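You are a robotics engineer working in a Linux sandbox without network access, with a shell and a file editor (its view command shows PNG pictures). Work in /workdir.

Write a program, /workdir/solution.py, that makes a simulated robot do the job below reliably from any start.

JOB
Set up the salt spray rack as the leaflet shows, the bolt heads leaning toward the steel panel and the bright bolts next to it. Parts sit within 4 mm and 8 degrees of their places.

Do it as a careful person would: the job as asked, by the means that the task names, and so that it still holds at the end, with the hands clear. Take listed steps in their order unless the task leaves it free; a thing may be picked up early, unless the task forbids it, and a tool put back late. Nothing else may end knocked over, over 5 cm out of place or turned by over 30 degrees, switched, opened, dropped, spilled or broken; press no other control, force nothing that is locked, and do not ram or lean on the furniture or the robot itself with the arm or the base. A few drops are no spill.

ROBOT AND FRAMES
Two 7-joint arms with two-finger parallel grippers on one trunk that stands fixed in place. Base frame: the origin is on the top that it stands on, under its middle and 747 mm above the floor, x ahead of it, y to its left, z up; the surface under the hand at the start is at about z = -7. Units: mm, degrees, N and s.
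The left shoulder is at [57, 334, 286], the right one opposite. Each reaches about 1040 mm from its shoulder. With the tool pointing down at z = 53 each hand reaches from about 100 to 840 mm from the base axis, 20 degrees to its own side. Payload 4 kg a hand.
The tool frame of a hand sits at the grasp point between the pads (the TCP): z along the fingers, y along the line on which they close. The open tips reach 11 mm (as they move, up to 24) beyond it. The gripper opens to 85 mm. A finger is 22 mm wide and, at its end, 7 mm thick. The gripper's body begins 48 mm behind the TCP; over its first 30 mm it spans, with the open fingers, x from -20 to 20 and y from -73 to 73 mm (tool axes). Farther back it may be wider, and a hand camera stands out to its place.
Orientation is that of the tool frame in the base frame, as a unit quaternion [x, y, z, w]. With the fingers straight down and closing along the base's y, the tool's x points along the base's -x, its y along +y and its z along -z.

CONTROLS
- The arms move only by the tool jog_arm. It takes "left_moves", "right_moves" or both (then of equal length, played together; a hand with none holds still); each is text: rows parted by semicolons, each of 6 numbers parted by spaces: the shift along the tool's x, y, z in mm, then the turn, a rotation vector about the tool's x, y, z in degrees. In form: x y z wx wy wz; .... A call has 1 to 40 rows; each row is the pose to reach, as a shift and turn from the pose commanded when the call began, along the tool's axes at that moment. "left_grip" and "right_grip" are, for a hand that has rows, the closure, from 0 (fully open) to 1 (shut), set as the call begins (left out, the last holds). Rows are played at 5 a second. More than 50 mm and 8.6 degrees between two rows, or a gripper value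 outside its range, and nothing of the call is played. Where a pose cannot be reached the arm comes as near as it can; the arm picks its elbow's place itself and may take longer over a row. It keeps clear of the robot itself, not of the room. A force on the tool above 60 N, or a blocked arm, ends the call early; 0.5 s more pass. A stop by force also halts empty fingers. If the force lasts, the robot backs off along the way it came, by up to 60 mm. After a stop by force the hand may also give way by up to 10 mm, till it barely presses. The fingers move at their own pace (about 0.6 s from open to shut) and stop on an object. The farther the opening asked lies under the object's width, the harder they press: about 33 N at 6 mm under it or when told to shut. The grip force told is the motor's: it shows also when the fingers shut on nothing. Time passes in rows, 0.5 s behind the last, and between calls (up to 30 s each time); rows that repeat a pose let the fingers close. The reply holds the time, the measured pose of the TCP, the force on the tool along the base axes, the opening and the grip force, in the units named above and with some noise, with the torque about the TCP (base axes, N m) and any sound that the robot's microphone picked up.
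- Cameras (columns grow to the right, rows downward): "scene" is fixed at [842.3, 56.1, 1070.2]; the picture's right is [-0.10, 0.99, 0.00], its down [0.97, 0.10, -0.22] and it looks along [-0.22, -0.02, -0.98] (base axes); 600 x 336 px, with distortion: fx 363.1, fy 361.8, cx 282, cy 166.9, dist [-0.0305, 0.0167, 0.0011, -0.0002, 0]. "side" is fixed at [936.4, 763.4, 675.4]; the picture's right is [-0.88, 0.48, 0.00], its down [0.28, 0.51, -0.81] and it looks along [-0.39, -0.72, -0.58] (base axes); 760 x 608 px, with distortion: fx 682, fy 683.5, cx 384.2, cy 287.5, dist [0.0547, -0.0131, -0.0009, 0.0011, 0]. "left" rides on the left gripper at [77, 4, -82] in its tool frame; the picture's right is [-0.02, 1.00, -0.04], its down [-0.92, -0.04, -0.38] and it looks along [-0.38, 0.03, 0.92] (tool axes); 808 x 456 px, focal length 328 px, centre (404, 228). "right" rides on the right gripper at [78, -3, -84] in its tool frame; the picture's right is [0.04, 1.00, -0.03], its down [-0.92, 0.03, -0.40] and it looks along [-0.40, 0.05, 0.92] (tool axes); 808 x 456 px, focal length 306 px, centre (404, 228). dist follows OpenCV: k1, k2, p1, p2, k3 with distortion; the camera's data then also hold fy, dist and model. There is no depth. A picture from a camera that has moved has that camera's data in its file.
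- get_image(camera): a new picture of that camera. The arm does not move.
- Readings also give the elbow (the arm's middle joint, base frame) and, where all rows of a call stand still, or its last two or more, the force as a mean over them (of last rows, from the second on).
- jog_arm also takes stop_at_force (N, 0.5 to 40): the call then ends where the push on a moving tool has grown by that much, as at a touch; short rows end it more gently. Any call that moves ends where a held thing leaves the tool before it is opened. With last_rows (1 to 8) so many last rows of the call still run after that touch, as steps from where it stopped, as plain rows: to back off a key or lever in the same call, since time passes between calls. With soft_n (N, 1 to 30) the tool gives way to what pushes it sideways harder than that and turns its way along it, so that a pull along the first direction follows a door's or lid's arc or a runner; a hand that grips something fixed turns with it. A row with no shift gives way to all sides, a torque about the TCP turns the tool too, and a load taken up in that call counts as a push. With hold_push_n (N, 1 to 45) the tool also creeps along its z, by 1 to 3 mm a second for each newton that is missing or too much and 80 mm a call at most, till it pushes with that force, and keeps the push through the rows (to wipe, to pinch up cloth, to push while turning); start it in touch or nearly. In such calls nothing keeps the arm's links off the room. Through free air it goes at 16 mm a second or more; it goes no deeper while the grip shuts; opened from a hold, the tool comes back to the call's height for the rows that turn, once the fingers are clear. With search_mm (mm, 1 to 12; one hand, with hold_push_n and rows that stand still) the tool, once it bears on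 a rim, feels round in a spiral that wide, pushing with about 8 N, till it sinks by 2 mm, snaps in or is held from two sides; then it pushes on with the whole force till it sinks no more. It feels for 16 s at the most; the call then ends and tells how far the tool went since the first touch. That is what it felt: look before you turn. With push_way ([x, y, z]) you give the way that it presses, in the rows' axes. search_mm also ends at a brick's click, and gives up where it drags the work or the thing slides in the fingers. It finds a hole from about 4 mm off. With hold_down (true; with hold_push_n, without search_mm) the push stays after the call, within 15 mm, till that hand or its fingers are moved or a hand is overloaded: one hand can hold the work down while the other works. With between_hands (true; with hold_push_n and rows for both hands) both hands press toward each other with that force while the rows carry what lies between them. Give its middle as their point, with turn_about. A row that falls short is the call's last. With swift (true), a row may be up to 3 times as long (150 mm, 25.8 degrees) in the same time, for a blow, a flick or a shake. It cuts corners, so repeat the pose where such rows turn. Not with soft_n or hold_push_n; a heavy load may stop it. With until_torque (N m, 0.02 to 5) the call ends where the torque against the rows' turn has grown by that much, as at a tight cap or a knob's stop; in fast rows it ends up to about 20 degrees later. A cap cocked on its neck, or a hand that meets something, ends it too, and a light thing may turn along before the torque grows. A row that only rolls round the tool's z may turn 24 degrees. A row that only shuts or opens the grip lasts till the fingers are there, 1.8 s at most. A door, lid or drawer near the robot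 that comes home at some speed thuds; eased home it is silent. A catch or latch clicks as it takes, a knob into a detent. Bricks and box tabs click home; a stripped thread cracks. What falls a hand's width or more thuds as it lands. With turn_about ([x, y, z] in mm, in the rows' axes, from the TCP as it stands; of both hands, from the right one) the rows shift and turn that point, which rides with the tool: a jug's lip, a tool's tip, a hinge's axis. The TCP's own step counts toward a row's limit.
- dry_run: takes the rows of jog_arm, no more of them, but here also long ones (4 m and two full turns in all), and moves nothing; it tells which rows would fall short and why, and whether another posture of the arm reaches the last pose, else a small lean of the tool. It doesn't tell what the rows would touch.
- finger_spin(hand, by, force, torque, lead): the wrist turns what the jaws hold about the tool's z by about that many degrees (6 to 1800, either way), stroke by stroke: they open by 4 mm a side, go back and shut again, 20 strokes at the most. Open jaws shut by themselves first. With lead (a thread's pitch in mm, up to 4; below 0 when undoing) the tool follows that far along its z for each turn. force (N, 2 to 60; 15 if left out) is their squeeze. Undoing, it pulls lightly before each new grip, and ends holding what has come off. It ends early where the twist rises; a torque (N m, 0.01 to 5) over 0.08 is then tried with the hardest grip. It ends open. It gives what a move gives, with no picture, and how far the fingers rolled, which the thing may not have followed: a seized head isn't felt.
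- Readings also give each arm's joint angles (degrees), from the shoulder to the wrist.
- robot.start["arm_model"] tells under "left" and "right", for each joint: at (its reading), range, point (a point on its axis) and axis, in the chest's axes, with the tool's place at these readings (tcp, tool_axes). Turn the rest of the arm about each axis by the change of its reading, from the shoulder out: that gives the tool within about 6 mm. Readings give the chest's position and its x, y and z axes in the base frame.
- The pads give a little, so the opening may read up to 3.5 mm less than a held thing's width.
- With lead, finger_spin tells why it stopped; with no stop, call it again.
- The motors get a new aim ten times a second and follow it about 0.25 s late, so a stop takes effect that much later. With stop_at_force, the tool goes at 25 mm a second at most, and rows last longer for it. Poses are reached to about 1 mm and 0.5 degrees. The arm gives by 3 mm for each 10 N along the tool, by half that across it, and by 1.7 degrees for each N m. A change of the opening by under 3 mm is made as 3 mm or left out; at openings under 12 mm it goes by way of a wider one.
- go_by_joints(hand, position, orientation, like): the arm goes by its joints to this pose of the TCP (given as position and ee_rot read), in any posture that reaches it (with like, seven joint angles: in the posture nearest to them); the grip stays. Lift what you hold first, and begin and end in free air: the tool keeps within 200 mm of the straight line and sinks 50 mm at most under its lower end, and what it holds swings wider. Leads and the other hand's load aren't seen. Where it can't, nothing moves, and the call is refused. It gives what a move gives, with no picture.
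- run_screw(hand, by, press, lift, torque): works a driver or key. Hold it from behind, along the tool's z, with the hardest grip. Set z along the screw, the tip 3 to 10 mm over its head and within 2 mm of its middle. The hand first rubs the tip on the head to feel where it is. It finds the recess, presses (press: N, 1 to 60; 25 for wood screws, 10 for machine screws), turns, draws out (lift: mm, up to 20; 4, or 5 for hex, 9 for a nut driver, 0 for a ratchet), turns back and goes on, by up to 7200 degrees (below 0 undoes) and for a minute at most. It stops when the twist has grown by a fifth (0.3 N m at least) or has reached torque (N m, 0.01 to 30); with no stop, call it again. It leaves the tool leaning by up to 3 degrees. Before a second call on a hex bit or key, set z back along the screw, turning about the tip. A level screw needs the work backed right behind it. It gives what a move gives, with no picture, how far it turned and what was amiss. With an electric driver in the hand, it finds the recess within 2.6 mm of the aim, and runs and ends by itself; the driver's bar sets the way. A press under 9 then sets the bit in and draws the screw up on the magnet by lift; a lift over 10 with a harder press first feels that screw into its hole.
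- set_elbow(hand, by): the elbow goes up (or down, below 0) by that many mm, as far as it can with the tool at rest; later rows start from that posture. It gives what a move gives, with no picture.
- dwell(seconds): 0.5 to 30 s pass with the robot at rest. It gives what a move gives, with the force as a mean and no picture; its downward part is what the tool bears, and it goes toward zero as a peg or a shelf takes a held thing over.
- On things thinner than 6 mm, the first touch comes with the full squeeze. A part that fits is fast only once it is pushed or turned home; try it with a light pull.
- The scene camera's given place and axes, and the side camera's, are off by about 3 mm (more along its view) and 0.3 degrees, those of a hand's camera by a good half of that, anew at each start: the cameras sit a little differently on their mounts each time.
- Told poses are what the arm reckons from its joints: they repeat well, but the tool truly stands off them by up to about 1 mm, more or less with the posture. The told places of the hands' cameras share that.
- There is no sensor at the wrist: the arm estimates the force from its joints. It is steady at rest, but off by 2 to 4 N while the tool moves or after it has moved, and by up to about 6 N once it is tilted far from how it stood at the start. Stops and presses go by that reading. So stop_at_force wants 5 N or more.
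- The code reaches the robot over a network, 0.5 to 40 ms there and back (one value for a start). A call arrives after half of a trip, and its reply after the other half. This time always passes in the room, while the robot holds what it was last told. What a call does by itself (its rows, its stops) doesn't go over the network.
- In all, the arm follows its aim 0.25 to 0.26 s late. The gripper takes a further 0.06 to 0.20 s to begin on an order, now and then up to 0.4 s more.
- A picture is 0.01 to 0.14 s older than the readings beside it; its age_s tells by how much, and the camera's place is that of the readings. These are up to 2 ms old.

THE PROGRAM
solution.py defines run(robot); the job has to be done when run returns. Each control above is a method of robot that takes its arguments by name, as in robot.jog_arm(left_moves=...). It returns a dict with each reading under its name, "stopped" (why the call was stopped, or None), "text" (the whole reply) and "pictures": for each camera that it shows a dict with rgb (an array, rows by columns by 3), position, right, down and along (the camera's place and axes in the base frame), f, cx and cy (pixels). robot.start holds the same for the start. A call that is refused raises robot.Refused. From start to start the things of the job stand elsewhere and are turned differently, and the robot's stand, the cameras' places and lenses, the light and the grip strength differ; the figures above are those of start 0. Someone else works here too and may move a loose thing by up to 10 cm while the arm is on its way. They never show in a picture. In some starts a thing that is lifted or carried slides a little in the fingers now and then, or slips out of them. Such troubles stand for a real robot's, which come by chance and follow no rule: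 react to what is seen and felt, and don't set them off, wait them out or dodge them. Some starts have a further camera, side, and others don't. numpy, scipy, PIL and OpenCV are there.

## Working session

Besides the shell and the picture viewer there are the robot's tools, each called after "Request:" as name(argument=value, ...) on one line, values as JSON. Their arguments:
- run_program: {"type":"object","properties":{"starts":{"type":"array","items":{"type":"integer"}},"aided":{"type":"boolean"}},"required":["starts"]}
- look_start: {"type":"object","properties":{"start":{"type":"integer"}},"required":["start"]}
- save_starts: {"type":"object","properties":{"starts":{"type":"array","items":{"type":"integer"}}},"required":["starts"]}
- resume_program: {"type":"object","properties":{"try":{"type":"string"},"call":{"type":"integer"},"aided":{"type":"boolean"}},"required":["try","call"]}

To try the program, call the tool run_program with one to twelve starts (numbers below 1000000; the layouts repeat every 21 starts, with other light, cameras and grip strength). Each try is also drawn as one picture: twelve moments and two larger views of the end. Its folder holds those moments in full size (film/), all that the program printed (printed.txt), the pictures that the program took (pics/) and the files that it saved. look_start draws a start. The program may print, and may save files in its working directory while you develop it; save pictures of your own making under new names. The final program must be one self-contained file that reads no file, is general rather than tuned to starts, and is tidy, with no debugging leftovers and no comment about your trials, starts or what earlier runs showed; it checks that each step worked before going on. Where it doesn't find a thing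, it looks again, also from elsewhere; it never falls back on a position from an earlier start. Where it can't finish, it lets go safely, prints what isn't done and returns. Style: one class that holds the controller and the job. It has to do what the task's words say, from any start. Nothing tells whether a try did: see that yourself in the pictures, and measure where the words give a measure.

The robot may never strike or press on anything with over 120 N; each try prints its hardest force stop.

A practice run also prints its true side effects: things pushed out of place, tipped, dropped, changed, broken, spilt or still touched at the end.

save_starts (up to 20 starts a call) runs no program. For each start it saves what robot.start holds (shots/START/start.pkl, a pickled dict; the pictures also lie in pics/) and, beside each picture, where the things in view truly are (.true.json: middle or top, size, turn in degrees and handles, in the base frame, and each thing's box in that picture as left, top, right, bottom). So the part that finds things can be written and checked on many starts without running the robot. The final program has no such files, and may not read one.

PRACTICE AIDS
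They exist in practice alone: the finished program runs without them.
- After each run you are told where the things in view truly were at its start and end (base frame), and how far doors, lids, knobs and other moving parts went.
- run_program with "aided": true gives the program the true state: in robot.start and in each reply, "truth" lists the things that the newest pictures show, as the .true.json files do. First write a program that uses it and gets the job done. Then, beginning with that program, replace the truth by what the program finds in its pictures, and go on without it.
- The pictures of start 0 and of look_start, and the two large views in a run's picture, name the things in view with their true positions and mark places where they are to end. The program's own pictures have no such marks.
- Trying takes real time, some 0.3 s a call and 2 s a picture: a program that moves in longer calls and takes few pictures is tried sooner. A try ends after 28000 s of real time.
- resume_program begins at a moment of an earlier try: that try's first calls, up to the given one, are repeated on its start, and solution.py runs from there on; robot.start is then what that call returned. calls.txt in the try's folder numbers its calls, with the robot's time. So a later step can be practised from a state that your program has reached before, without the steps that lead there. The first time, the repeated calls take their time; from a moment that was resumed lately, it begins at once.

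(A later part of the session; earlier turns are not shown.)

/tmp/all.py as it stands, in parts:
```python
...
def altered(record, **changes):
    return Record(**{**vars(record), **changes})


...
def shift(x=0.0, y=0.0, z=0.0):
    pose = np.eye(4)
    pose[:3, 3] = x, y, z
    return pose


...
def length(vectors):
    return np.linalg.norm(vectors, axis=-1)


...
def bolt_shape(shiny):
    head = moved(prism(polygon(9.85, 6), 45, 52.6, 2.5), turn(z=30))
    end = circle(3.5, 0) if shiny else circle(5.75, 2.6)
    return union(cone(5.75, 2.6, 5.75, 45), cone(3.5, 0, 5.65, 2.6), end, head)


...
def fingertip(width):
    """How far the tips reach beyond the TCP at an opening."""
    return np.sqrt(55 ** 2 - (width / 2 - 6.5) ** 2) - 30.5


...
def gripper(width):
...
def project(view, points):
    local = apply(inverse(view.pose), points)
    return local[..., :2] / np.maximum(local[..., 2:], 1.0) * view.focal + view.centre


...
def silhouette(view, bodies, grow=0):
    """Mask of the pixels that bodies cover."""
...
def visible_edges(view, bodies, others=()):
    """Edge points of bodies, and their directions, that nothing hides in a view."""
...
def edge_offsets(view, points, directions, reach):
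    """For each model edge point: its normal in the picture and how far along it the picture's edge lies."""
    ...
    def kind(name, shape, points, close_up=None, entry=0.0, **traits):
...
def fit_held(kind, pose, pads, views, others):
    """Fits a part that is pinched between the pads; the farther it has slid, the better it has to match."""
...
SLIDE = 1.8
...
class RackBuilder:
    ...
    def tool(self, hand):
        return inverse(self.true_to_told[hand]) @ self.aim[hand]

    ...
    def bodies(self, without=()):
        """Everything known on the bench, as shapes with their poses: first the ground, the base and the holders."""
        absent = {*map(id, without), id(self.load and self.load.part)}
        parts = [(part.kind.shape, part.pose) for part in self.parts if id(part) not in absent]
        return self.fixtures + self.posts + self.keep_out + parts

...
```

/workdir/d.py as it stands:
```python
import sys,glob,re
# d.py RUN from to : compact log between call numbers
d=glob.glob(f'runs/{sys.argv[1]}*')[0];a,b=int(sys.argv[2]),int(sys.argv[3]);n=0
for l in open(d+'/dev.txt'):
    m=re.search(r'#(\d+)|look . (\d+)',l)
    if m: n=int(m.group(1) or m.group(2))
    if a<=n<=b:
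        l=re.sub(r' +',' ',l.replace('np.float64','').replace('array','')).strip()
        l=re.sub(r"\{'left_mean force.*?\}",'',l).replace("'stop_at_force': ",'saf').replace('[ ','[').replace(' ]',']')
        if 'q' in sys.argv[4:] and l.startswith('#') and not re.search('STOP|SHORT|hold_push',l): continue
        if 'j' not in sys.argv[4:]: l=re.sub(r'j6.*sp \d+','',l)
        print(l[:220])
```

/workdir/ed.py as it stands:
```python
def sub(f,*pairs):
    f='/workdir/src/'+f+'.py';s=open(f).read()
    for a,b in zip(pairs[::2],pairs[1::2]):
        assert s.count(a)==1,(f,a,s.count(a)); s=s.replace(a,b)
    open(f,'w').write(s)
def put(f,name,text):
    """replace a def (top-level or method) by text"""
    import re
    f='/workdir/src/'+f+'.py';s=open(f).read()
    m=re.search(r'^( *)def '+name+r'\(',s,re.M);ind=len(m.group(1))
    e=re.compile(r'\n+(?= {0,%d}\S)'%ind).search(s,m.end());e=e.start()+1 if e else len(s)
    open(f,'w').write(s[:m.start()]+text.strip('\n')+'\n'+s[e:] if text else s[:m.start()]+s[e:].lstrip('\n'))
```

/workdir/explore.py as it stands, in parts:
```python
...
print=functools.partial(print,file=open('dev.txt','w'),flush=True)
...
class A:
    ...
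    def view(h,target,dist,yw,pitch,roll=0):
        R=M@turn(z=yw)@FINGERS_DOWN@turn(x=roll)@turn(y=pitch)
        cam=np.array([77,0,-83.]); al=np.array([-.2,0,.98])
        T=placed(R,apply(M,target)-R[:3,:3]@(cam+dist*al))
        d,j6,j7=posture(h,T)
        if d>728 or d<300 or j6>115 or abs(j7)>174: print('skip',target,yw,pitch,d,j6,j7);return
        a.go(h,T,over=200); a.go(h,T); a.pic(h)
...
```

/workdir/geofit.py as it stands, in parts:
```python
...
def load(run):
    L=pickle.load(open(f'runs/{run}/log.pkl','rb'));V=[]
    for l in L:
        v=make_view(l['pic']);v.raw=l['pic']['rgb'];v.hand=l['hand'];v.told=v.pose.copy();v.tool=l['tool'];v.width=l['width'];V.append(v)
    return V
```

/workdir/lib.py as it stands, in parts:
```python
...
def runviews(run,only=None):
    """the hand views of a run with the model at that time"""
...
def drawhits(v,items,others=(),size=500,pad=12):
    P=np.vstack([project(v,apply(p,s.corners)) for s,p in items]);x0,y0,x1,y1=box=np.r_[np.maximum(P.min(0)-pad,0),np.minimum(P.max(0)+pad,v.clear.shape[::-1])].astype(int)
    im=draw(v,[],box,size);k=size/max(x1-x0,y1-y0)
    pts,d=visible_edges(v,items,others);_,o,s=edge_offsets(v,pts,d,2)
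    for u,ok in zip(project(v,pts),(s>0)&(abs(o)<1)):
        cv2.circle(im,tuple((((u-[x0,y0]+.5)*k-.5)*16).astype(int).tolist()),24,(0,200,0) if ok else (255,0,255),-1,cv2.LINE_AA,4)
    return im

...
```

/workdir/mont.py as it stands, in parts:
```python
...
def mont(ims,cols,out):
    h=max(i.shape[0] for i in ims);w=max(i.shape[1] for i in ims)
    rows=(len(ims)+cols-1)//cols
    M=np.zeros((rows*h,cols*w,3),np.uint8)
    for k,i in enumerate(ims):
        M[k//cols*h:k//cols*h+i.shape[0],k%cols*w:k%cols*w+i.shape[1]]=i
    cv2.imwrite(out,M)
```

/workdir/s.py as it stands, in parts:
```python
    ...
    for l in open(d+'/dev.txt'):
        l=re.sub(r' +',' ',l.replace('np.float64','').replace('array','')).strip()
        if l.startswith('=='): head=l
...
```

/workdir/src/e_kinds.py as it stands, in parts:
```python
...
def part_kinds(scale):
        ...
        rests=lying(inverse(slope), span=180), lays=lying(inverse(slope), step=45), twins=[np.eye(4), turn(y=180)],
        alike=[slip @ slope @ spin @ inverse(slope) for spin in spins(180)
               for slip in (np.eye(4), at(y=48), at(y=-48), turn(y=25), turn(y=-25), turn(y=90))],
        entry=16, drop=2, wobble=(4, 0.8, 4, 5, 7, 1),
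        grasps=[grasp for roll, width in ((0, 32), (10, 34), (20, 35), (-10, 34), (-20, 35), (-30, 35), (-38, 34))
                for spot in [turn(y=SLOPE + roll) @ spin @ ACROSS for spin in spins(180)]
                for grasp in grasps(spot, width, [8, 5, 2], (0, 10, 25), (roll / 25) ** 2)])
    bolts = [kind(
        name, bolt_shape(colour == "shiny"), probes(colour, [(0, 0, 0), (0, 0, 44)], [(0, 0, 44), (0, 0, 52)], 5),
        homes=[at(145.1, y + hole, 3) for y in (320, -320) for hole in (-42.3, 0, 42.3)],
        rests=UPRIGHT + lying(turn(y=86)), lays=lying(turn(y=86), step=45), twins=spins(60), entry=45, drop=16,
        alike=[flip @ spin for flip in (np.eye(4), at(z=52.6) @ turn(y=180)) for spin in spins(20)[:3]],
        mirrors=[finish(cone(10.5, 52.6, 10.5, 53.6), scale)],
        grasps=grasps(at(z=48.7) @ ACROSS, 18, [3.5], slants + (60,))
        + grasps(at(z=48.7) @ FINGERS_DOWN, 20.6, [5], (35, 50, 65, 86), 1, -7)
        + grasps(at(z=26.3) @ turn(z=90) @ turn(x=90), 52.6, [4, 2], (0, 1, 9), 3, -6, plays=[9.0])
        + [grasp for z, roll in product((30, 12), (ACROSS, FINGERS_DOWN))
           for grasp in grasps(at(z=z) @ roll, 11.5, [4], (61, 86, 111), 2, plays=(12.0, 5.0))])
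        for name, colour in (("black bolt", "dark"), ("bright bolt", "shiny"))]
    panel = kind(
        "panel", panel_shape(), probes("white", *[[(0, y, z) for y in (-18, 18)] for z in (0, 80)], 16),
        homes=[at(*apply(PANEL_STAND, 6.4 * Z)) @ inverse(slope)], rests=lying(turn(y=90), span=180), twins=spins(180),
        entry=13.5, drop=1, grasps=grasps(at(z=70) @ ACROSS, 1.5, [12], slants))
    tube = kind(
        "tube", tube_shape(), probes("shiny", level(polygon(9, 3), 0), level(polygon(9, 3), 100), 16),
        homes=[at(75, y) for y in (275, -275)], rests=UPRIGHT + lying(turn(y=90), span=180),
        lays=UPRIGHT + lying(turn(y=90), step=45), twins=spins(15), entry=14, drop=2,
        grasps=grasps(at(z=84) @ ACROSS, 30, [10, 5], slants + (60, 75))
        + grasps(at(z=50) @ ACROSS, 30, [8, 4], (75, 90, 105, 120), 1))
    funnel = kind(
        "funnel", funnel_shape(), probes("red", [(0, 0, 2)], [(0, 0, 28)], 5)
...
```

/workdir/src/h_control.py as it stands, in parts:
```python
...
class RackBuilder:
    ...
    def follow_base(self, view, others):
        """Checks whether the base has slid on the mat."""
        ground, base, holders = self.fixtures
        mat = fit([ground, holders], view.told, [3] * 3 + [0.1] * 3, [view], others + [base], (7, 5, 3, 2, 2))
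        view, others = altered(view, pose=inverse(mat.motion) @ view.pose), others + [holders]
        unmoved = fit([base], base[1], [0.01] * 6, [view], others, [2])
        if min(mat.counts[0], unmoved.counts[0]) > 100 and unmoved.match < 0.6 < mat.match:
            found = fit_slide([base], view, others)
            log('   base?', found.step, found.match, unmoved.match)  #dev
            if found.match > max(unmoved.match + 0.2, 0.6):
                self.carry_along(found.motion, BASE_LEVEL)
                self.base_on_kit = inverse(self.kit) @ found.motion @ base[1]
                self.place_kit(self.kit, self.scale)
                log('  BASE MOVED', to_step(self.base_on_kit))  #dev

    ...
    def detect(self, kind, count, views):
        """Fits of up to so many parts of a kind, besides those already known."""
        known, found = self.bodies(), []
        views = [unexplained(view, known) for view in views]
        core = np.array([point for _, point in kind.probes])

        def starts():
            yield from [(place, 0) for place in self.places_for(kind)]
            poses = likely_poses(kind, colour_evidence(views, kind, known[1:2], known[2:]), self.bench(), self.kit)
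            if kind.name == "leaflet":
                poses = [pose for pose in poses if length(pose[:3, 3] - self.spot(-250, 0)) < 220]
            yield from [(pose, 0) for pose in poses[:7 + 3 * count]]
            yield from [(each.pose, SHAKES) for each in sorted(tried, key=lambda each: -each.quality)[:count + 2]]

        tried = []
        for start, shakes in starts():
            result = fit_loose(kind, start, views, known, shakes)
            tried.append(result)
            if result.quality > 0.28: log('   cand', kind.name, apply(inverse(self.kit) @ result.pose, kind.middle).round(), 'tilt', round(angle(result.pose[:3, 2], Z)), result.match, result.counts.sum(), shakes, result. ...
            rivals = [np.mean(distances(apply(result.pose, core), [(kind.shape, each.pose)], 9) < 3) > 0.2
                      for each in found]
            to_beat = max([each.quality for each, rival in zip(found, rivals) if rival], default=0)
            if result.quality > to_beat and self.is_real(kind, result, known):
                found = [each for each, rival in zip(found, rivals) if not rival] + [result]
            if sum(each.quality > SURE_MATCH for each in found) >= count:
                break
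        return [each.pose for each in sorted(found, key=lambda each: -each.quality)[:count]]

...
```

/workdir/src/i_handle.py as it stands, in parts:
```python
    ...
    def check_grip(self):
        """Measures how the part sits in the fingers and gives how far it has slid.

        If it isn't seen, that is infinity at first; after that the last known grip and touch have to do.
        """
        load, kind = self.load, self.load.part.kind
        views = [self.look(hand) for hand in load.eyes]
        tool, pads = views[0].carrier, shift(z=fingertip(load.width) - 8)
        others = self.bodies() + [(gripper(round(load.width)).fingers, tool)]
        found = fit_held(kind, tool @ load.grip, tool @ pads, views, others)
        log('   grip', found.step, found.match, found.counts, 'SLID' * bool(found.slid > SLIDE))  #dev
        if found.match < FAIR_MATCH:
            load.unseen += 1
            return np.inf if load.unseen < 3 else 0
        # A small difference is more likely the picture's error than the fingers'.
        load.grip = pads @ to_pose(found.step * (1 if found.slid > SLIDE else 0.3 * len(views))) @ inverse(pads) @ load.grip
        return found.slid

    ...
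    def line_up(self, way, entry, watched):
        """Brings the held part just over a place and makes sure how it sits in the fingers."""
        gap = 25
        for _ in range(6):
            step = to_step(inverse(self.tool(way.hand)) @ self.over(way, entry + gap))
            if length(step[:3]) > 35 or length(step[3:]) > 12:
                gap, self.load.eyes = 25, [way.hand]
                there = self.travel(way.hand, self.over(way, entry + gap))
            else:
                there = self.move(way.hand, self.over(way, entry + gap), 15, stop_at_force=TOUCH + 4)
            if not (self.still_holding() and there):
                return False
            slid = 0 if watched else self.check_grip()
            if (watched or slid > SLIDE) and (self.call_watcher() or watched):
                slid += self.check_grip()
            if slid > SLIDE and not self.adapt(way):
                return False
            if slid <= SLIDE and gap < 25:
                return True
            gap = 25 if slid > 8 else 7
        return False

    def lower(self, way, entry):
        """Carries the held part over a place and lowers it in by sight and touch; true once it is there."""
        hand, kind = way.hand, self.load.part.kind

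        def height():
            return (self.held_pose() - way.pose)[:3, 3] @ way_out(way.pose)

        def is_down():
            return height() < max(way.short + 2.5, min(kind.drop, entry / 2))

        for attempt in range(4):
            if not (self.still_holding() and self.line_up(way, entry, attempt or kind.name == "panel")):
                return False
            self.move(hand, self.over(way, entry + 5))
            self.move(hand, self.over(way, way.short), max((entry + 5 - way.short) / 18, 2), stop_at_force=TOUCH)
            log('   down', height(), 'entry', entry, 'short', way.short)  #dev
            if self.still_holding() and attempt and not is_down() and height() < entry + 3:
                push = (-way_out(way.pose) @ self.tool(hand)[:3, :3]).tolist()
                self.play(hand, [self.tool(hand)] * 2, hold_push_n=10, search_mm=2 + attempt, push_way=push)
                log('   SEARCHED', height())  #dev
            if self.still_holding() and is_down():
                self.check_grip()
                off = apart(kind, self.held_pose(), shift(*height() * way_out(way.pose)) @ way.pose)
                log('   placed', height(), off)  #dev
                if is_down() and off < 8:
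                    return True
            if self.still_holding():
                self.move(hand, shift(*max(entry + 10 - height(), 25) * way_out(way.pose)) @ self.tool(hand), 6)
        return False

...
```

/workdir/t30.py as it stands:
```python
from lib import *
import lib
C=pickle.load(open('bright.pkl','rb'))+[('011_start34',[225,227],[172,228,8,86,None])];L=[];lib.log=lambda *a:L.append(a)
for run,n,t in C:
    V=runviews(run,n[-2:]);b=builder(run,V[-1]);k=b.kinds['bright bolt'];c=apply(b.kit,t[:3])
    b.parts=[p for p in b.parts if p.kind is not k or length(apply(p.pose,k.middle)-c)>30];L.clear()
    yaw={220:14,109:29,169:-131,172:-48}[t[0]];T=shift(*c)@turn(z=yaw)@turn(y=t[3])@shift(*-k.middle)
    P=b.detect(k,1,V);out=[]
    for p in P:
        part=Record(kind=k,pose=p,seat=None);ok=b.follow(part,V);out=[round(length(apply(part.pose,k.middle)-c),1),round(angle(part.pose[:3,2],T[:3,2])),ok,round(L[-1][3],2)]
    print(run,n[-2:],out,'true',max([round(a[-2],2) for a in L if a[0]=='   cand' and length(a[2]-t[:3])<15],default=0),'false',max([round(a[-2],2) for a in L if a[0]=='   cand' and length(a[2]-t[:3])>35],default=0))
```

View /workdir/runs/016_start46/film.png

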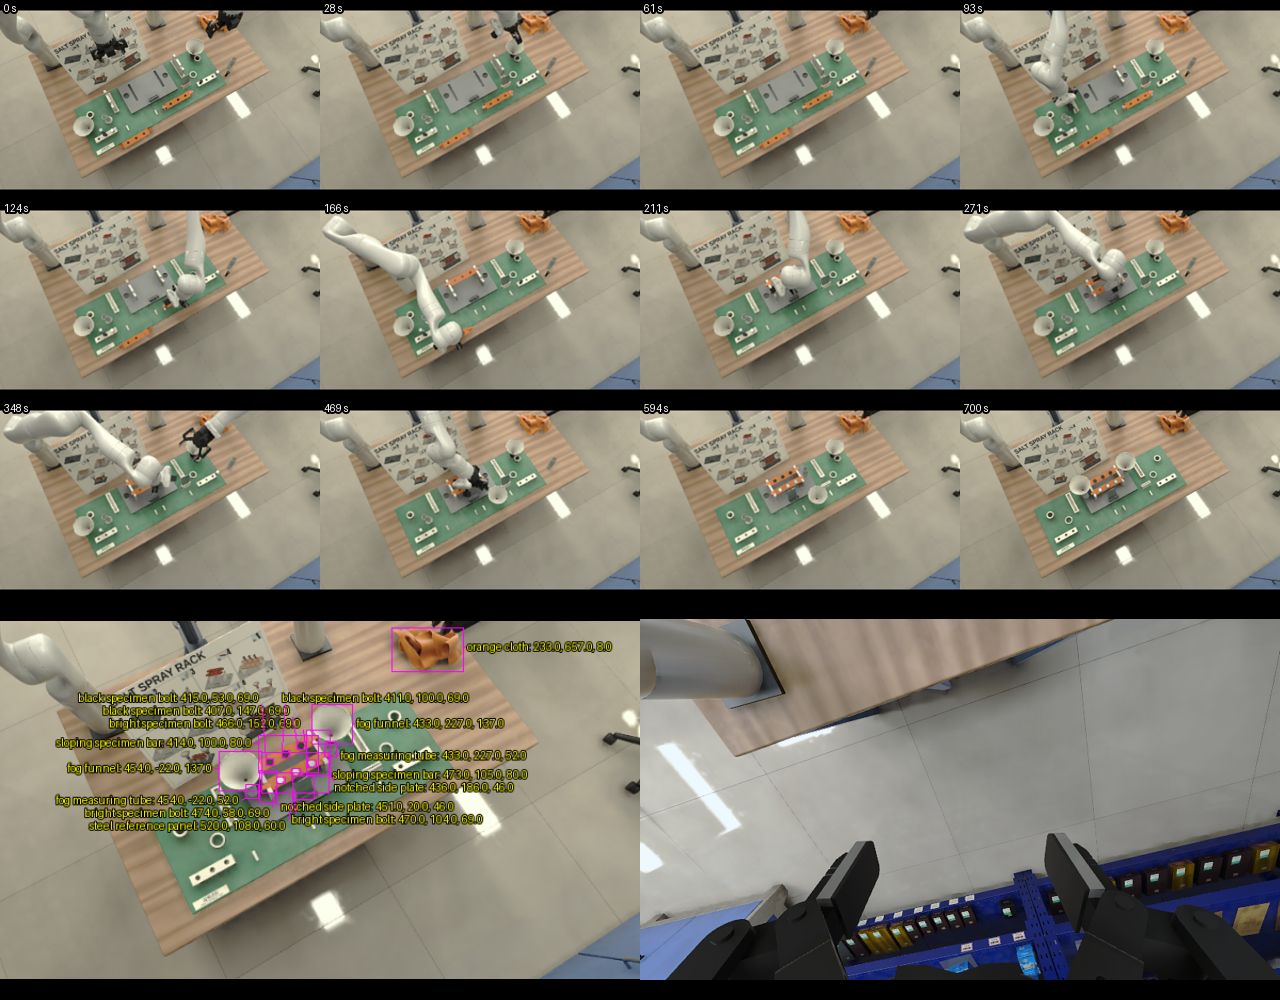

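```bash
cd /workdir && for r in 46 47 49 51; do echo $r; grep -B1 -A1 "BASE MOVED" runs/016_start$r/dev.txt | grep -v "^--" | tr -s ' ' | paste - - - | cut -c1-190; done; python3 d.py 016_start48 50 72 q | cut -c1-170; python3 d.py 016_start48 280 324 q | cut -c1-200
```

```text
46
 base? [ 0.39 0.88 0.72 0. 0.02 -0.06] 0.8 0.43	 BASE MOVED [ 0.39 0.88 0. 0. -0. -0.06]	 look l 58 [-0.8 0.8 0.8] [343] [385.]
 base? [-0.3 -1.01 -0.34 0.02 0. 0.09] 0.921 0.591	 BASE MOVED [ 0.09 -0.13 0. -0. 0. 0.03]	 look l 61 [-0.5 -0. 0.2] [640] [741.]
47
 base? [ 0.19 -0.45 0.48 -0.01 0.01 -0.02] 0.949 0.595	 BASE MOVED [ 0.19 -0.45 0. -0. -0. -0.02]	 look r 35 [ 0.1 -0.9 -0.1] [404] [438.]
 base? [ 0.26 -0.19 0.47 0.02 0.02 0.04] 0.933 0.455	 BASE MOVED [ 0.45 -0.65 0. -0. -0. 0.03]	 look r 38 [-0. -0.9 -0. ] [323] [357.]
 base? [-0.38 0.66 0.38 -0. 0. -0.05] 0.966 0.302	 BASE MOVED [ 0.07 0.02 -0. 0. -0. -0.02]	 look r 43 [ 0. -0.5 0.1] [290] [320.]
49
 base? [ 0.32 -1.04 0.15 0. 0.01 0.01] 0.826 0.58	 BASE MOVED [ 0.32 -1.04 -0. 0. -0. 0.01]	 look l 95 [-0.4 0.1 0.3] [222] [256.]
 base? [-0.05 1.15 0.24 0.01 0.01 -0.02] 0.72 0.509	 BASE MOVED [ 0.27 0.11 0. -0. 0. -0.01]	 kit? [-4.37 -1.01 0.58 -0.03 0.01 -0.79] 0.788 0.745
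 base? [-0.48 0.11 -0.26 -0.02 0. -0.02] 0.806 0.578	 BASE MOVED [-0.21 0.22 0. 0. 0. -0.03]	 look r 190 [ 0.5 -0.7 -0.2] [436] [536.]
 base? [ 1.11 -0.35 0.04 0. -0.01 0.11] 0.846 0.529	 BASE MOVED [ 0.9 -0.13 0. -0. -0. 0.08]	 look r 335 [-0.6 -0.8 -0.2] [599] [687.]
51
 base? [ 0.36 0.44 0.32 -0. 0.03 -0.1 ] 0.918 0.444	 BASE MOVED [ 0.36 0.44 0. -0. -0. -0.1 ]	 look r 71 [-0. 0.1 0.2] [367] [406.]
 base? [-0.68 -1.35 -0.07 0.01 -0.01 0.23] 0.778 0.5	 BASE MOVED [-0.32 -0.91 0. -0. -0. 0.13]	 look r 215 [-0.8 -0.4 0.1] [307] [391.]
 base? [ 0.07 1.09 -0.33 -0.01 -0. -0.2 ] 0.771 0.326	 BASE MOVED [-0.26 0.19 0. 0. -0. -0.06]	 look l 227 [-0.1 0.3 0.5] [288] [329.]
 base? [ 1.67 -0.11 0. -0. 0. 0.07] 0.757 0.478	 BASE MOVED [ 1.42 0.08 0. -0. -0. 0.01]	 kit? [-1.55 -0.35 0.39 0.02 -0.01 0.08] 0.718 0.699
 base? [-1.52 0.5 -0.25 0. 0.01 -0.04] 0.703 0.212	 BASE MOVED [-0.11 0.58 -0. 0. -0. -0.03]	 look r 380 [ 0.9 -0.6 0. ] [545] [646.]
look l 52 [0. 0.8 0.2] [585] [636.]
grip [-0.32 0.03 -0.27 -0.41 -0.24 -0.05] 0.724 [129.]
look l 54 [0.1 0.5 -0.2] [459] [511.]
grip [-0.21 0. -0.19 -0.38 -0.25 0.02] 0.763 [126.]
#56 l n11 d [-0.1 0. 18.8] miss [0.5 -0.1 -12. -0.2 -0.1 -0.] F [1.4, -0.8, -2.7] w 12.1  {saf8.0} STOP stopped in row 7 (left hand): the force on the tool changed by as 
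down 12.047 entry 13.863 short 0.0
look l 60 [0.2 0.5 -0.1] [584] [637.]
look r 61 [0.3 -0.4 0.2] [522] [625.]
grip [0.07 -0.04 -0.61 0.25 -0.06 -0.04] 0.763 [140. 234.]
look l 63 [0.2 0.7 0.2] [465] [511.]
look r 64 [0.1 -0.6 0.2] [460] [546.]
grip [0.01 -0. -0.09 -0.12 -0.07 0.01] 0.723 [133. 227.]
#66 l n11 d [-0.2 0.1 18.8] miss [-0.1 0.1 -12.4 -0. -0.1 0.1] F [1.4, -0.5, -2.1] w 12.1  {saf8.0} STOP stopped in row 7 (left hand): the force on the tool changed by as
down 12.358 entry 13.863 short 0.0
#67 l n2 d [0. 0. -0.] miss [2.7 -1.1 12.5 -0. 0.2 -0.5] F [-4.6, -1.5, 9.3] w 12.1  {'hold_push_n': 10, 'search_mm': 3} SHORT 
SEARCHED -0.146
base? [2.43 0.81 -0.2 0.02 0.02 0.02] 0.889 0.264
BASE MOVED [2.43 0.81 0. 0. -0. 0.02]
look l 68 [-0.1 0.6 0.2] [356] [391.]
look r 69 [0.1 -0.5 0.2] [426] [512.]
grip [-0.08 -0.04 -0.5 0.1 -0.42 0.2] 0.687 [132. 160.]
placed 0.226 0.605
#71 l n6 d [0. -0. -60.] miss [1.7 -1.5 4.5 -0.1 0.1 0.6] F [1.7, -0.1, -1.0] w 24.5  SHORT
look l 72 [-0.1 0.7 0.3] [681] [739.]
look r 285 [-0.8 0. 0.7] [179] [212.]
look l 286 [-0.2 0.1 0.8] [1047] [1240.]
grip [1.18 -0.92 0.79 3.51 -2.78 -2.52] 0.714 [26. 74.] SLID
look r 288 [-0.6 -0.2 0.8] [142] [197.]
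look l 289 [-0.1 0. 0.8] [1022] [1240.]
grip [2.93 0.52 6.31 -1.75 0.88 0.79] 0.771 [28. 72.] SLID
look r 291 [-0.3 0. 0.5] [153] [213.]
look l 292 [-0.2 0. 0.9] [1039] [1240.]
grip [-3.09 0.09 -8.08 0.8 1.09 -0.3] 0.683 [25. 71.] SLID
look r 294 [-0.7 0.1 0.8] [162] [208.]
look l 295 [-0.2 0.1 0.9] [1033] [1241.]
grip [1.12 0.47 -1.01 -1.71 0.02 0.59] 0.733 [25. 71.] SLID
look r 297 [-0.5 -0.1 0.9] [157] [201.]
look l 298 [-0.2 0.1 0.8] [1036] [1240.]
grip [-0.08 0.11 -0.1 -0.53 1. 0.13] 0.752 [24. 72.]
#300 r n10 d [4.5 -0.2 17.4] miss [-2.1 -0.7 -7.9 -0. 0.1 -0.3] F [-2.2, 1.5, 0.9] w 1.6  {saf8.0} STOP stopped in row 8 (right hand): the force on the tool changed by as much as was asked; the comman
down 8.627 entry 13.368 short 0.499
look r 303 [-0.5 0. 0.6] [173] [213.]
look l 304 [-0.2 0.1 0.8] [1036] [1240.]
grip [-0.02 -0.1 -0.26 -0.56 0.07 0.2] 0.697 [25. 69.]
look r 306 [-0.3 -0. 0.8] [158] [207.]
look l 307 [-0.2 0.1 0.9] [1024] [1240.]
grip [-0.19 0.01 -0.03 -0.12 0.77 -0.07] 0.7 [24. 71.]
#309 r n10 d [4.6 -0.2 17.2] miss [-2.2 -0.1 -8.7 0.2 0. -0.1] F [-3.6, 0.0, 1.6] w 1.6  {saf8.0} STOP stopped in row 8 (right hand): the force on the tool changed by as much as was asked; the command
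down 9.494 entry 13.368 short 0.499
#310 r n2 d [-0. -0. -0.] miss [-1.2 0.1 11.2 -0.5 0. -0.7] F [-3.0, 1.1, 1.1] w 1.6  {'hold_push_n': 10, 'search_mm': 3} STOP stopped in row 2 (right hand): it sank and bears again, or is held from t
SEARCHED -1.058
kit? [1.41 -1.05 -0.91 0. 0.06 -0.12] 0.777 0.754
KIT MOVED [1.41 -1.05 -0.91 0. 0.06 -0.12]
look r 311 [0.1 -0.3 1.5] [153] [192.]
kit? [-1.22 0.01 -0.2 -0.04 -0.04 0.16] 0.813 0.785
KIT MOVED [-1.22 0.01 -0.2 -0.04 -0.04 0.16]
look l 312 [-0.1 -0.3 0.1] [1022] [1257.]
grip [-0.42 -0.19 -0.09 -0.01 0.12 0.11] 0.716 [18. 44.]
placed -0.028 3.433
base? [0.91 -0.1 0.36 -0. -0. -0.1] 0.827 0.399
BASE MOVED [3.34 0.71 0. 0. 0. -0.07]
look r 315 [0.3 -0.2 0.3] [231] [280.]
look l 316 [-0.2 -0.5 0.1] [1049] [1255.]
follow panel [0.48 -0.79 -0.38 0.13 -0.35 0.02] 0.774 [31 51] [40. 61.] 1
SEATED ('panel', 0) [0.03 -0.89 -0.5] 0.4 316
== tube 1 316 ('left', 'costs', ([0. , 0. , 0.03]), 'short', 0, 'lean', [0, 0])
look l 321 [-0.9 0.1 0.8] [463] [512.]
follow tube [-0.02 0.38 -0.01 -0.07 0.01 -0.03] 0.845 [131] [150.] 1 settled
look l 323 [-1. 0.4 1.3] [413] [466.]
follow tube [0.34 -0.18 0.2 -0.18 -0.03 -0.22] 0.882 [129 140] [150. 150.] 1 settled
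```

```bash
cd /workdir && for r in 46 48; do awk '/^==/{print $2,$3,$4,$5} /look/{l=$2 $3} /   grip /{print "   ",l,$0} /down|placed/{print}' runs/016_start$r/dev.txt | tr -s ' ' | awk '/^[a-z]/{if(n>2)printf "%s",buf; buf="";n=0} {buf=buf $0 "\n"} /SLID/{n++}' | grep -v "^panel" | cut -c1-100 | head -42; done
cat > t38.py <<'E'
from lib import *
# held part as modelled AFTER each view's fit (next view's state is not used: shows the model before the fit)
run=sys.argv[1];V=runviews(run,list(map(int,sys.argv[2:])));ims=[]
for v in V:
    k=v.kinds[v.load[0]];im=drawhits(v,[(k.close_up,v.load[1])],v.bodies,330,22);cv2.putText(im,str(v.number),(3,15),0,.5,(0,255,255));ims.append(im)
mont(ims,4,'v/a.png')
E
python3 t38.py 016_start48 286 289 292 295 285 288 291 294
```

```text
bright bolt 1 181
 r192 grip [ 0.49 0.02 0.32 -1.38 7.05 -0.3 ] 0.6 [40.] SLID
 l195 grip [-0.16 -0.35 -0.29 -0.13 -4.66 -0.21] 0.578 [41. 56.] SLID
 l198 grip [ 0.33 -0.17 -0.41 -0.24 -0.57 0.04] 0.574 [41. 55.] 
 l201 grip [ 0.22 -0.21 -0.05 -0.32 -0.48 -0. ] 0.564 [41. 55.] 
 down 4.137 entry 44.1 short 4.206
 l205 grip [ 0.44 0.13 0.81 -0.06 -13.84 0.11] 0.481 [22. 25.] SLID
 placed 3.974 12.737
 l211 grip [ 0.77 0.25 -1.38 0.81 11.64 0.12] 0.621 [36. 62.] SLID
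 l214 grip [-1.24 -0.36 0.82 -0.61 2.66 -0.03] 0.634 [40. 56.] 
 l217 grip [-0.67 -0.19 0.34 -0.25 0.77 -0.06] 0.59 [40. 55.] 
 down 6.124 entry 44.1 short 5.868
 l221 grip [-0.08 0.15 0.12 0.18 6.52 0.14] 0.444 [23. 26.] SLID
 placed 6.479 5.865
black bolt 1 113
 l125 grip [ 0.09 0.31 0.04 -0.75 -0.12 0.01] 0.667 [55.] 
 l127 grip [ 0.3 0.12 0.17 -0.29 5.7 -0.03] 0.683 [55.] SLID
 r130 grip [ 0.33 -0.15 -0.8 -0.54 -5.77 0.09] 0.653 [55. 38.] SLID
 r133 grip [-0. -0.03 -0.17 -0.1 -0.11 -0. ] 0.67 [54. 38.] 
 r136 grip [-0.06 -0.05 0.08 -0.05 -0.03 0.01] 0.604 [54. 37.] 
 down 2.435 entry 44.559 short 2.188
 r140 grip [-1.05 0.05 1.81 -0.05 0.34 0.03] 0.5 [29. 8.] SLID
 placed 0.073 0.845
bright bolt 1 182
 r193 grip [-0.01 0.27 -0.03 -0.13 0.26 0.02] 0.674 [41.] 
 r195 grip [-0.74 0.01 -0.51 -0.66 6.18 0.03] 0.681 [42.] SLID
 l198 grip [ 0.86 0.01 -0.07 0.22 -6.18 0.02] 0.63 [40. 55.] SLID
 l201 grip [ 0.01 0.01 -0.02 0.07 -0.16 0.06] 0.592 [40. 58.] 
 l204 grip [ 0.06 0.02 -0.01 0.03 0.09 0.02] 0.63 [40. 55.] 
 down 4.716 entry 44.559 short 4.864
 l208 grip [-0.86 -0.17 1.25 -0.04 -6.9 0.13] 0.558 [22. 25.] SLID
 placed 3.451 7.435
bright bolt 0 212
 r225 grip [ 0.55 0.31 0.39 -0.42 0.15 -0.1 ] 0.652 [41.] 
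 r227 grip [-0.05 -0.02 -0.01 -1.33 6.72 -0.22] 0.708 [43.] SLID
 l230 grip [ 0.84 -0.04 0.17 0.56 -7.54 0.07] 0.739 [38. 26.] SLID
 l233 grip [ 0.04 0.03 -0.12 0.03 0.32 0.02] 0.69 [38. 28.] 
 l236 grip [ 0.01 -0.01 0.01 0.09 -0.14 0.03] 0.725 [38. 26.] 
 down 4.525 entry 44.559 short 4.365
 l240 grip [-0.57 -0.06 0.82 0.08 -4.46 0.06] 0.552 [24. 0.] SLID
 placed 3.519 4.599
 l286 grip [ 1.18 -0.92 0.79 3.51 -2.78 -2.52] 0.714 [26. 74.] SLID
 l289 grip [ 2.93 0.52 6.31 -1.75 0.88 0.79] 0.771 [28. 72.] SLID
 l292 grip [-3.09 0.09 -8.08 0.8 1.09 -0.3 ] 0.683 [25. 71.] SLID
 l295 grip [ 1.12 0.47 -1.01 -1.71 0.02 0.59] 0.733 [25. 71.] SLID
 l298 grip [-0.08 0.11 -0.1 -0.53 1. 0.13] 0.752 [24. 72.] 
 down 8.627 entry 13.368 short 0.499
 l304 grip [-0.02 -0.1 -0.26 -0.56 0.07 0.2 ] 0.697 [25. 69.] 
 l307 grip [-0.19 0.01 -0.03 -0.12 0.77 -0.07] 0.7 [24. 71.] 
 down 9.494 entry 13.368 short 0.499
 l312 grip [-0.42 -0.19 -0.09 -0.01 0.12 0.11] 0.716 [18. 44.] 
 placed -0.028 3.433
```

View /workdir/v/a.png

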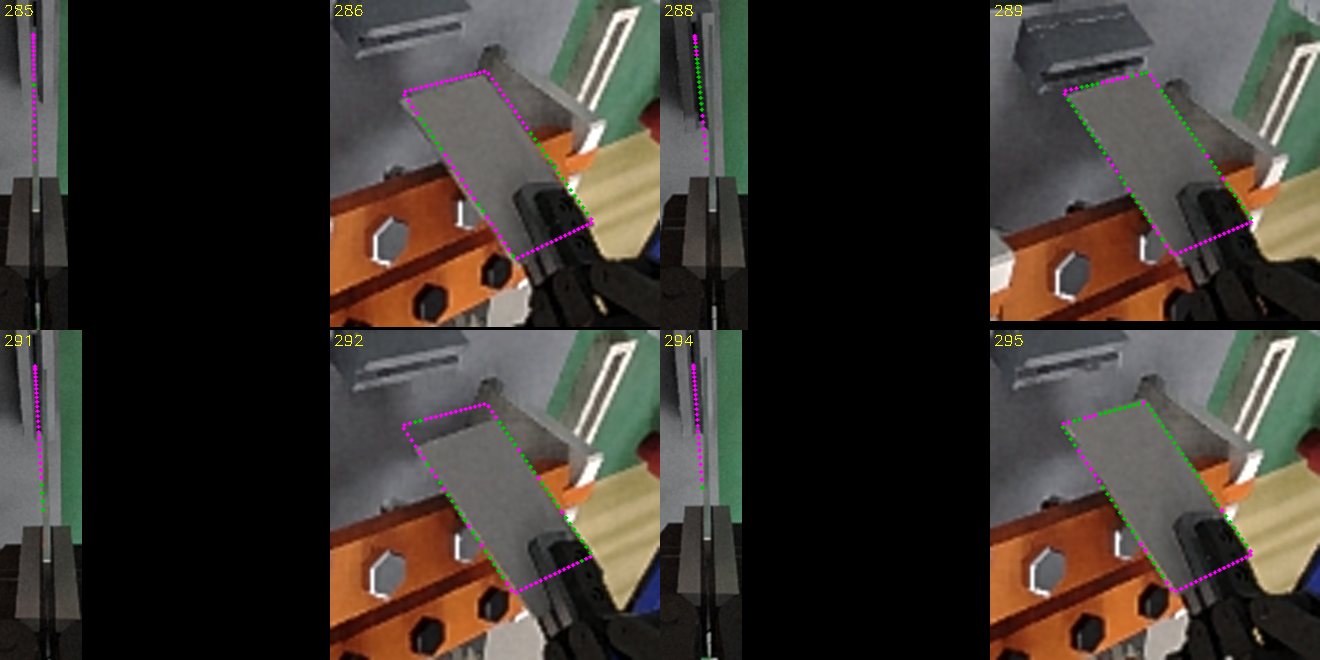

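```bash
cd /workdir && python3 - <<'E'
from ed import *
put('f_detect','unexplained','''
def rubbed_out(image, view, points, directions):
    """A copy of an image that is zero along some edges."""
    strokes = np.stack([project(view, points + reach * directions) for reach in (-3, 3)], axis=1)
    return cv2.polylines(image.copy(), list(np.round(strokes * 16).astype(np.int32)), False, 0, 2, shift=4)


def unexplained(view, known):
    """A view in which the edges of known bodies don't count; it lists those of them that are plainly seen."""
    points, directions = visible_edges(view, known)
    _, offsets, strength = edge_offsets(view, points, directions, 2)
    return altered(view, clear=rubbed_out(view.clear, view, points, directions),
                   plain=points[(strength > 6) & (np.abs(offsets) < 0.8)])


def without_background(view, known, front):
    """A view in which the edges of known bodies can't be taken for those of a body in front of them."""
    edges = visible_edges(altered(view, clear=view.clear * ~silhouette(view, [front], 2)), known)
    return altered(view, slopes=[rubbed_out(slope, view, *edges) for slope in view.slopes])
''')
sub('e_kinds','entry=13.5, drop=1, grasps=','entry=13.5, drop=1, wobble=(4, 0.2, 4, 0.2, 7, 0.2), grasps=')
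sub('h_control','if found.match > max(unmoved.match + 0.2, 0.6):','if found.match > max(unmoved.match + 0.2, 0.6) and length(found.step * (1, 1, 0, 0, 0, 2)) > SLIDE:')
sub('i_handle','if is_down() and off < 8:','if is_down() and off < max(8, entry / 2):')
E
cat > t39.py <<'E'
from lib import *
import re
for run in sys.argv[1:]:
    G=[];last=[]
    for l in open(f'runs/{run}/dev.txt'):
        if '  look ' in l: last.append(int(l.split()[2]))
        if l.startswith('   grip ['): n=len(l.split('[')[2].split(']')[0].split());G.append([last[-n:],False])
        if l.startswith('   placed'): G[-1][1]=True
    M=[];print(run,end=' ')
    for N,down in G:
        if down: continue
        V=runviews(run,N);v=V[0];k=v.kinds[v.load[0]];w={'plate':12,'bar':31,'panel':2,'tube':29,'funnel':8}.get(k.name,17);tool=v.carrier;pads=tool@shift(z=fingertip(w)-8);oth=v.bodies+[(gripper(w).fingers,tool)]
        a=fit_held(k,v.load[1],pads,V,oth);b=fit_held(k,v.load[1],pads,[without_background(x,v.bodies,(k.shape,v.load[1])) for x in V],oth);M.append([a.match,b.match])
        if max(a.slid,b.slid)>SLIDE: print(f'{k.name[:3]}{N[-1]}{"w"*(len(N)-1)}:{a.slid:.1f}/{b.slid:.1f}({a.match:.2f}/{b.match:.2f})',end=' ')
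    print(np.mean(M,0),np.min(M,0))
E
python3 t39.py 016_start46 016_start47 016_start49 > /tmp/o1 2>&1 & python3 t39.py 016_start48 016_start51 010_start21 > /tmp/o2 2>&1; wait; cat /tmp/o1 /tmp/o2
```

```text
016_start46 bar115:1.8/1.9(0.76/0.76) bri192:7.1/6.6(0.60/0.64) bri195w:4.9/4.6(0.56/0.55) bri211w:10.9/10.9(0.62/0.54) bri214w:2.2/0.4(0.63/0.59) bri280:2.7/2.9(0.67/0.66) pan301w:2.9/2.9(0.61/0.61) [0.71 0.71] [0.56 0.54]
016_start47 pan222w:2.0/1.9(0.81/0.83) fun313:3.0/2.8(0.75/0.76) [0.79 0.79] [0.64 0.66]
016_start49 pan242w:6.7/6.7(0.76/0.75) [0.76 0.75] [0.6 0.6]
016_start48 bla127:6.0/1.0(0.70/0.65) bla130w:4.6/4.7(0.63/0.65) bla157:6.0/0.7(0.72/0.67) bri195:5.2/0.8(0.72/0.71) bri198w:3.9/4.0(0.60/0.60) bri201w:0.7/2.2(0.65/0.57) bri225:1.5/6.0(0.67/0.73) bri227:5.4/6.2(0.66/0.69) bri230w:5.4/6.0(0.67/0.64) bri256:2.2/2.1(0.62/0.60) pan286w:2.5/2.2(0.75/0.74) pan292w:9.5/9.4(0.65/0.69) pan295w:1.0/2.9(0.67/0.67) fun365:2.6/2.6(0.73/0.73) [0.72 0.72] [0.58 0.57]
016_start51 pan286w:5.1/4.9(0.80/0.78) fun389:2.4/2.4(0.48/0.45) [0.74 0.74] [0.48 0.45]
010_start21 pan263w:2.1/2.1(0.79/0.83) fun346:2.1/2.1(0.57/0.57) fun348:1.7/3.0(0.49/0.55) fun350:1.9/1.9(0.55/0.55) fun352:2.8/2.8(0.58/0.58) fun354:2.1/2.1(0.55/0.55) fun356:12.9/2.1(0.54/0.53) fun358:2.2/2.2(0.53/0.53) fun360:2.1/2.2(0.53/0.53) fun364w:1.8/1.8(0.61/0.62) fun367w:3.4/1.8(0.64/0.66) fun388:5.8/5.7(0.76/0.77) [0.72 0.73] [0.49 0.53]
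```

```bash
cd /workdir && python3 - <<'E'
from ed import *
sub('e_kinds','[(0, 0, 44), (0, 0, 52)], 5),\n','[(0, 0, 44), (0, 0, 52)], 5),\n        bolt_shape(False),\n')
E
python3 t39.py 016_start46 016_start48 > /tmp/o1 2>&1 & python3 t30.py | sed 's/np.float64//g' | cut -d' ' -f4-7 | tr '\n' ' ' > /tmp/o2 2>&1; wait; cat /tmp/o1 /tmp/o2; python3 t38.py 016_start48 225 227 229 230
```

```text
016_start46 bar115:1.8/1.9(0.76/0.76) bri192:7.9/7.1(0.58/0.59) bri195w:5.5/5.6(0.58/0.56) bri198w:1.8/1.8(0.67/0.63) bri211w:10.8/10.8(0.65/0.58) bri214w:2.0/1.9(0.64/0.62) bri280:4.3/2.9(0.68/0.65) pan301w:2.9/2.9(0.61/0.61) [0.72 0.71] [0.58 0.56]
016_start48 bla127:6.0/1.0(0.70/0.65) bla130w:4.6/4.7(0.63/0.65) bla157:6.0/0.7(0.72/0.67) bri195:4.0/0.6(0.74/0.63) bri198w:4.6/4.5(0.66/0.63) bri227:3.7/5.0(0.65/0.69) bri230w:5.5/5.6(0.60/0.58) pan286w:2.5/2.2(0.75/0.74) pan292w:9.5/9.4(0.65/0.69) pan295w:1.0/2.9(0.67/0.67) fun365:2.6/2.6(0.73/0.73) [0.72 0.72] [0.58 0.58]
[(1.4), 4, True, (0.46)] [(0.9), 2, True, (0.52)] [(0.6), 0, True, (0.54)] [(3.2), 2, True, (0.53)] [(1.0), 2, True, (0.48)] [(1.3), 1, True, (0.54)] [(1.1), 5, True, (0.5)] [(0.9), 5, True, (0.57)] [(1.3), 5, True, (0.5)] [(1.0), 5, True, (0.53)] [(1.7), 4, True, (0.48)] [(4.2), 21, True, (0.55)] [(1.5), 1, True, (0.46)] [(1.6), 5, True, (0.43)] [(1.0), 5, True, (0.52)] [(2.2), 1, True, (0.49)] 
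```

View /workdir/v/a.png

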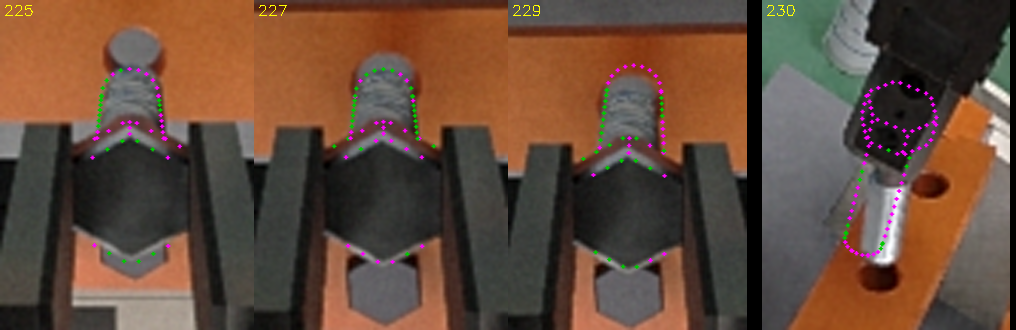

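```bash
cd /workdir && python3 - <<'E'
from ed import *
sub('e_kinds','        bolt_shape(False),\n','')
sub('i_handle','''        others = self.bodies() + [(gripper(round(load.width)).fingers, tool)]
''','''        views = [without_background(view, self.bodies(), (kind.shape, tool @ load.grip)) for view in views]
        others = self.bodies() + [(gripper(round(load.width)).fingers, tool)]
''','for _ in range(6):','for count in range(7):','if slid <= SLIDE and gap < 25:','if slid <= max(SLIDE, count) and gap < 25:')
E
for r in runs/00[5-9]* runs/01[016]*; do grep -H "LOST" $r/dev.txt | tr -s ' ' | cut -c6-90 | head -4; done
```

```text
010_start21/dev.txt: LOST plate [ 0. 152. 163.] None 34
010_start21/dev.txt: LOST black bolt [-31. 45. 67.] None 142
010_start31/dev.txt: LOST black bolt [-33. 45. 68.] None 119
010_start31/dev.txt: LOST black bolt [-33. -0. 68.] None 146
010_start31/dev.txt: LOST black bolt [-33. -46. 68.] None 172
010_start31/dev.txt: LOST tube [-137. 315. 6.] None 331
010_start34/dev.txt: LOST black bolt [-32. 46. 69.] None 144
010_start34/dev.txt: LOST black bolt [ 185. -277. 55.] None 160
010_start34/dev.txt: LOST black bolt [139. 272. 51.] None 286
010_start34/dev.txt: LOST panel [ 92. 196. 43.] None 309
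010_start39/dev.txt: LOST black bolt [-34. 48. 71.] None 122
010_start39/dev.txt: LOST black bolt [-34. -0. 71.] None 150
010_start39/dev.txt: LOST black bolt [256. 307. -1.] None 179
010_start39/dev.txt: LOST black bolt [247. 308. -1.] None 185
011_start34/dev.txt: LOST black bolt [ 139. -306. 27.] None 125
011_start34/dev.txt: LOST black bolt [ 139. -307. 28.] None 134
011_start34/dev.txt: LOST black bolt [ 139. -307. 28.] None 143
011_start34/dev.txt: LOST black bolt [ 139. -307. 28.] None 152
016_start51/dev.txt: LOST black bolt [134. 297. 56.] None 121
016_start51/dev.txt: LOST black bolt [126. 445. 257.] None 179
016_start51/dev.txt: LOST funnel [ -28. -356. 150.] None 367
```

```bash
cd /workdir && cat > t40.py <<'E'
import pickle,glob,numpy as np,sys
for d in sorted(glob.glob('runs/0*')):
    try: T=pickle.load(open(d+'/tape.pkl','rb'))
    except Exception: continue
    last={}
    for i,(n,k,o) in enumerate(T):
        if n!='jog_arm' or not o: continue
        h='left' if 'left_moves' in k else 'right'
        if h+'_grip' in k: last[h]=(i,o['t'],np.array(o[h+'_position']),o[h+'_grip_width'])
        s=o['stopped'] or ''
        if s and 'force on the tool' not in s and 'sank' not in s and h in last and 'hold_push_n' not in k and d[5:8] not in('013','014','015'):
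            a=last[h];print(d[5:],i,'calls after grip',i-a[0],'dt %.1f'%(o['t']-a[1]),'moved',(o[h+'_position']-a[2]).round(),'w',a[3],o[h+'_grip_width'],s[11:18],s[30:70])
E
python3 t40.py; python3 d.py 016_start51 176 179 | cut -c1-200
```

```text
010_start21 34 calls after grip 2 dt 3.4 moved [  4. -49. 119.] w 11.3 0.0 row 6 ( the held thing left the tool; the comman
010_start31 360 calls after grip 3 dt 12.5 moved [ 239. -565.  178.] w 28.4 18.8 row 20  : the held thing left the tool; the comm
010_start34 160 calls after grip 1 dt 1.5 moved [-0.  0. 29.] w 17.3 7.7 row 6 (  the held thing left the tool; the comma
010_start34 229 calls after grip 56 dt 130.1 moved [ -4. -11.  69.] w 17.6 17.3 row 4 (  the arm was blocked (hand on something 
010_start34 230 calls after grip 57 dt 133.2 moved [ -4. -10.  70.] w 17.6 17.3 row 10  : the arm was blocked (hand on something
010_start34 1261 calls after grip 0 dt 0.0 moved [0. 0. 0.] w 85.1 85.1 row 3 (  the arm was blocked (upper arm on somet
011_start34 223 calls after grip 2 dt 4.5 moved [ 53. -59.  81.] w 17.3 6.4 row 7 ( the held thing left the tool; the comman
012_start31 84 calls after grip 2 dt 4.2 moved [ 0.  4. 72.] w 28.4 18.8 row 6 (  the held thing left the tool; the comma
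016_start51 121 calls after grip 1 dt 2.1 moved [-0. -0. 29.] w 16.8 7.2 row 9 (  the held thing left the tool; the comma
016_start51 179 calls after grip 2 dt 6.1 moved [ -2.  -1. 240.] w 16.8 7.2 row 9 (  the held thing left the tool; the comma
016_start51 367 calls after grip 2 dt 3.7 moved [ -2.   1. 101.] w 8.5 0.0 row 4 (  the held thing left the tool; the comma
#176 r n6 d [0.1 0. 24.9] miss [-0.1 0.1 0.7 0.1 -0. -0.2] F [2.2, 0.8, 0.9] w 28.9  {saf10.0}
#177 r n3 d [0. -0. 0.] miss [-0. 0.2 0.5 0.1 -0. -0.2] F [2.1, 0.9, 1.1] w 16.8  
gripped 16.692 16.8
#178 r n9 d [7.2 -0. -27.1] miss [0.1 0. -0.1 0. -0. -0.2] F [1.5, 0.1, -3.1] w 16.8 
#179 r n20 d [-148.3 286.7 -287.3] miss [98.2 -344.2 44.6 0.8 13.2 -21.3] F [2.2, -0.8, -2.7] w 7.2  STOP stopped in row 9 (right hand): the held thing left the tool; the commanded pose is now the mea
LOST black bolt [126. 445. 257.] None 179
```

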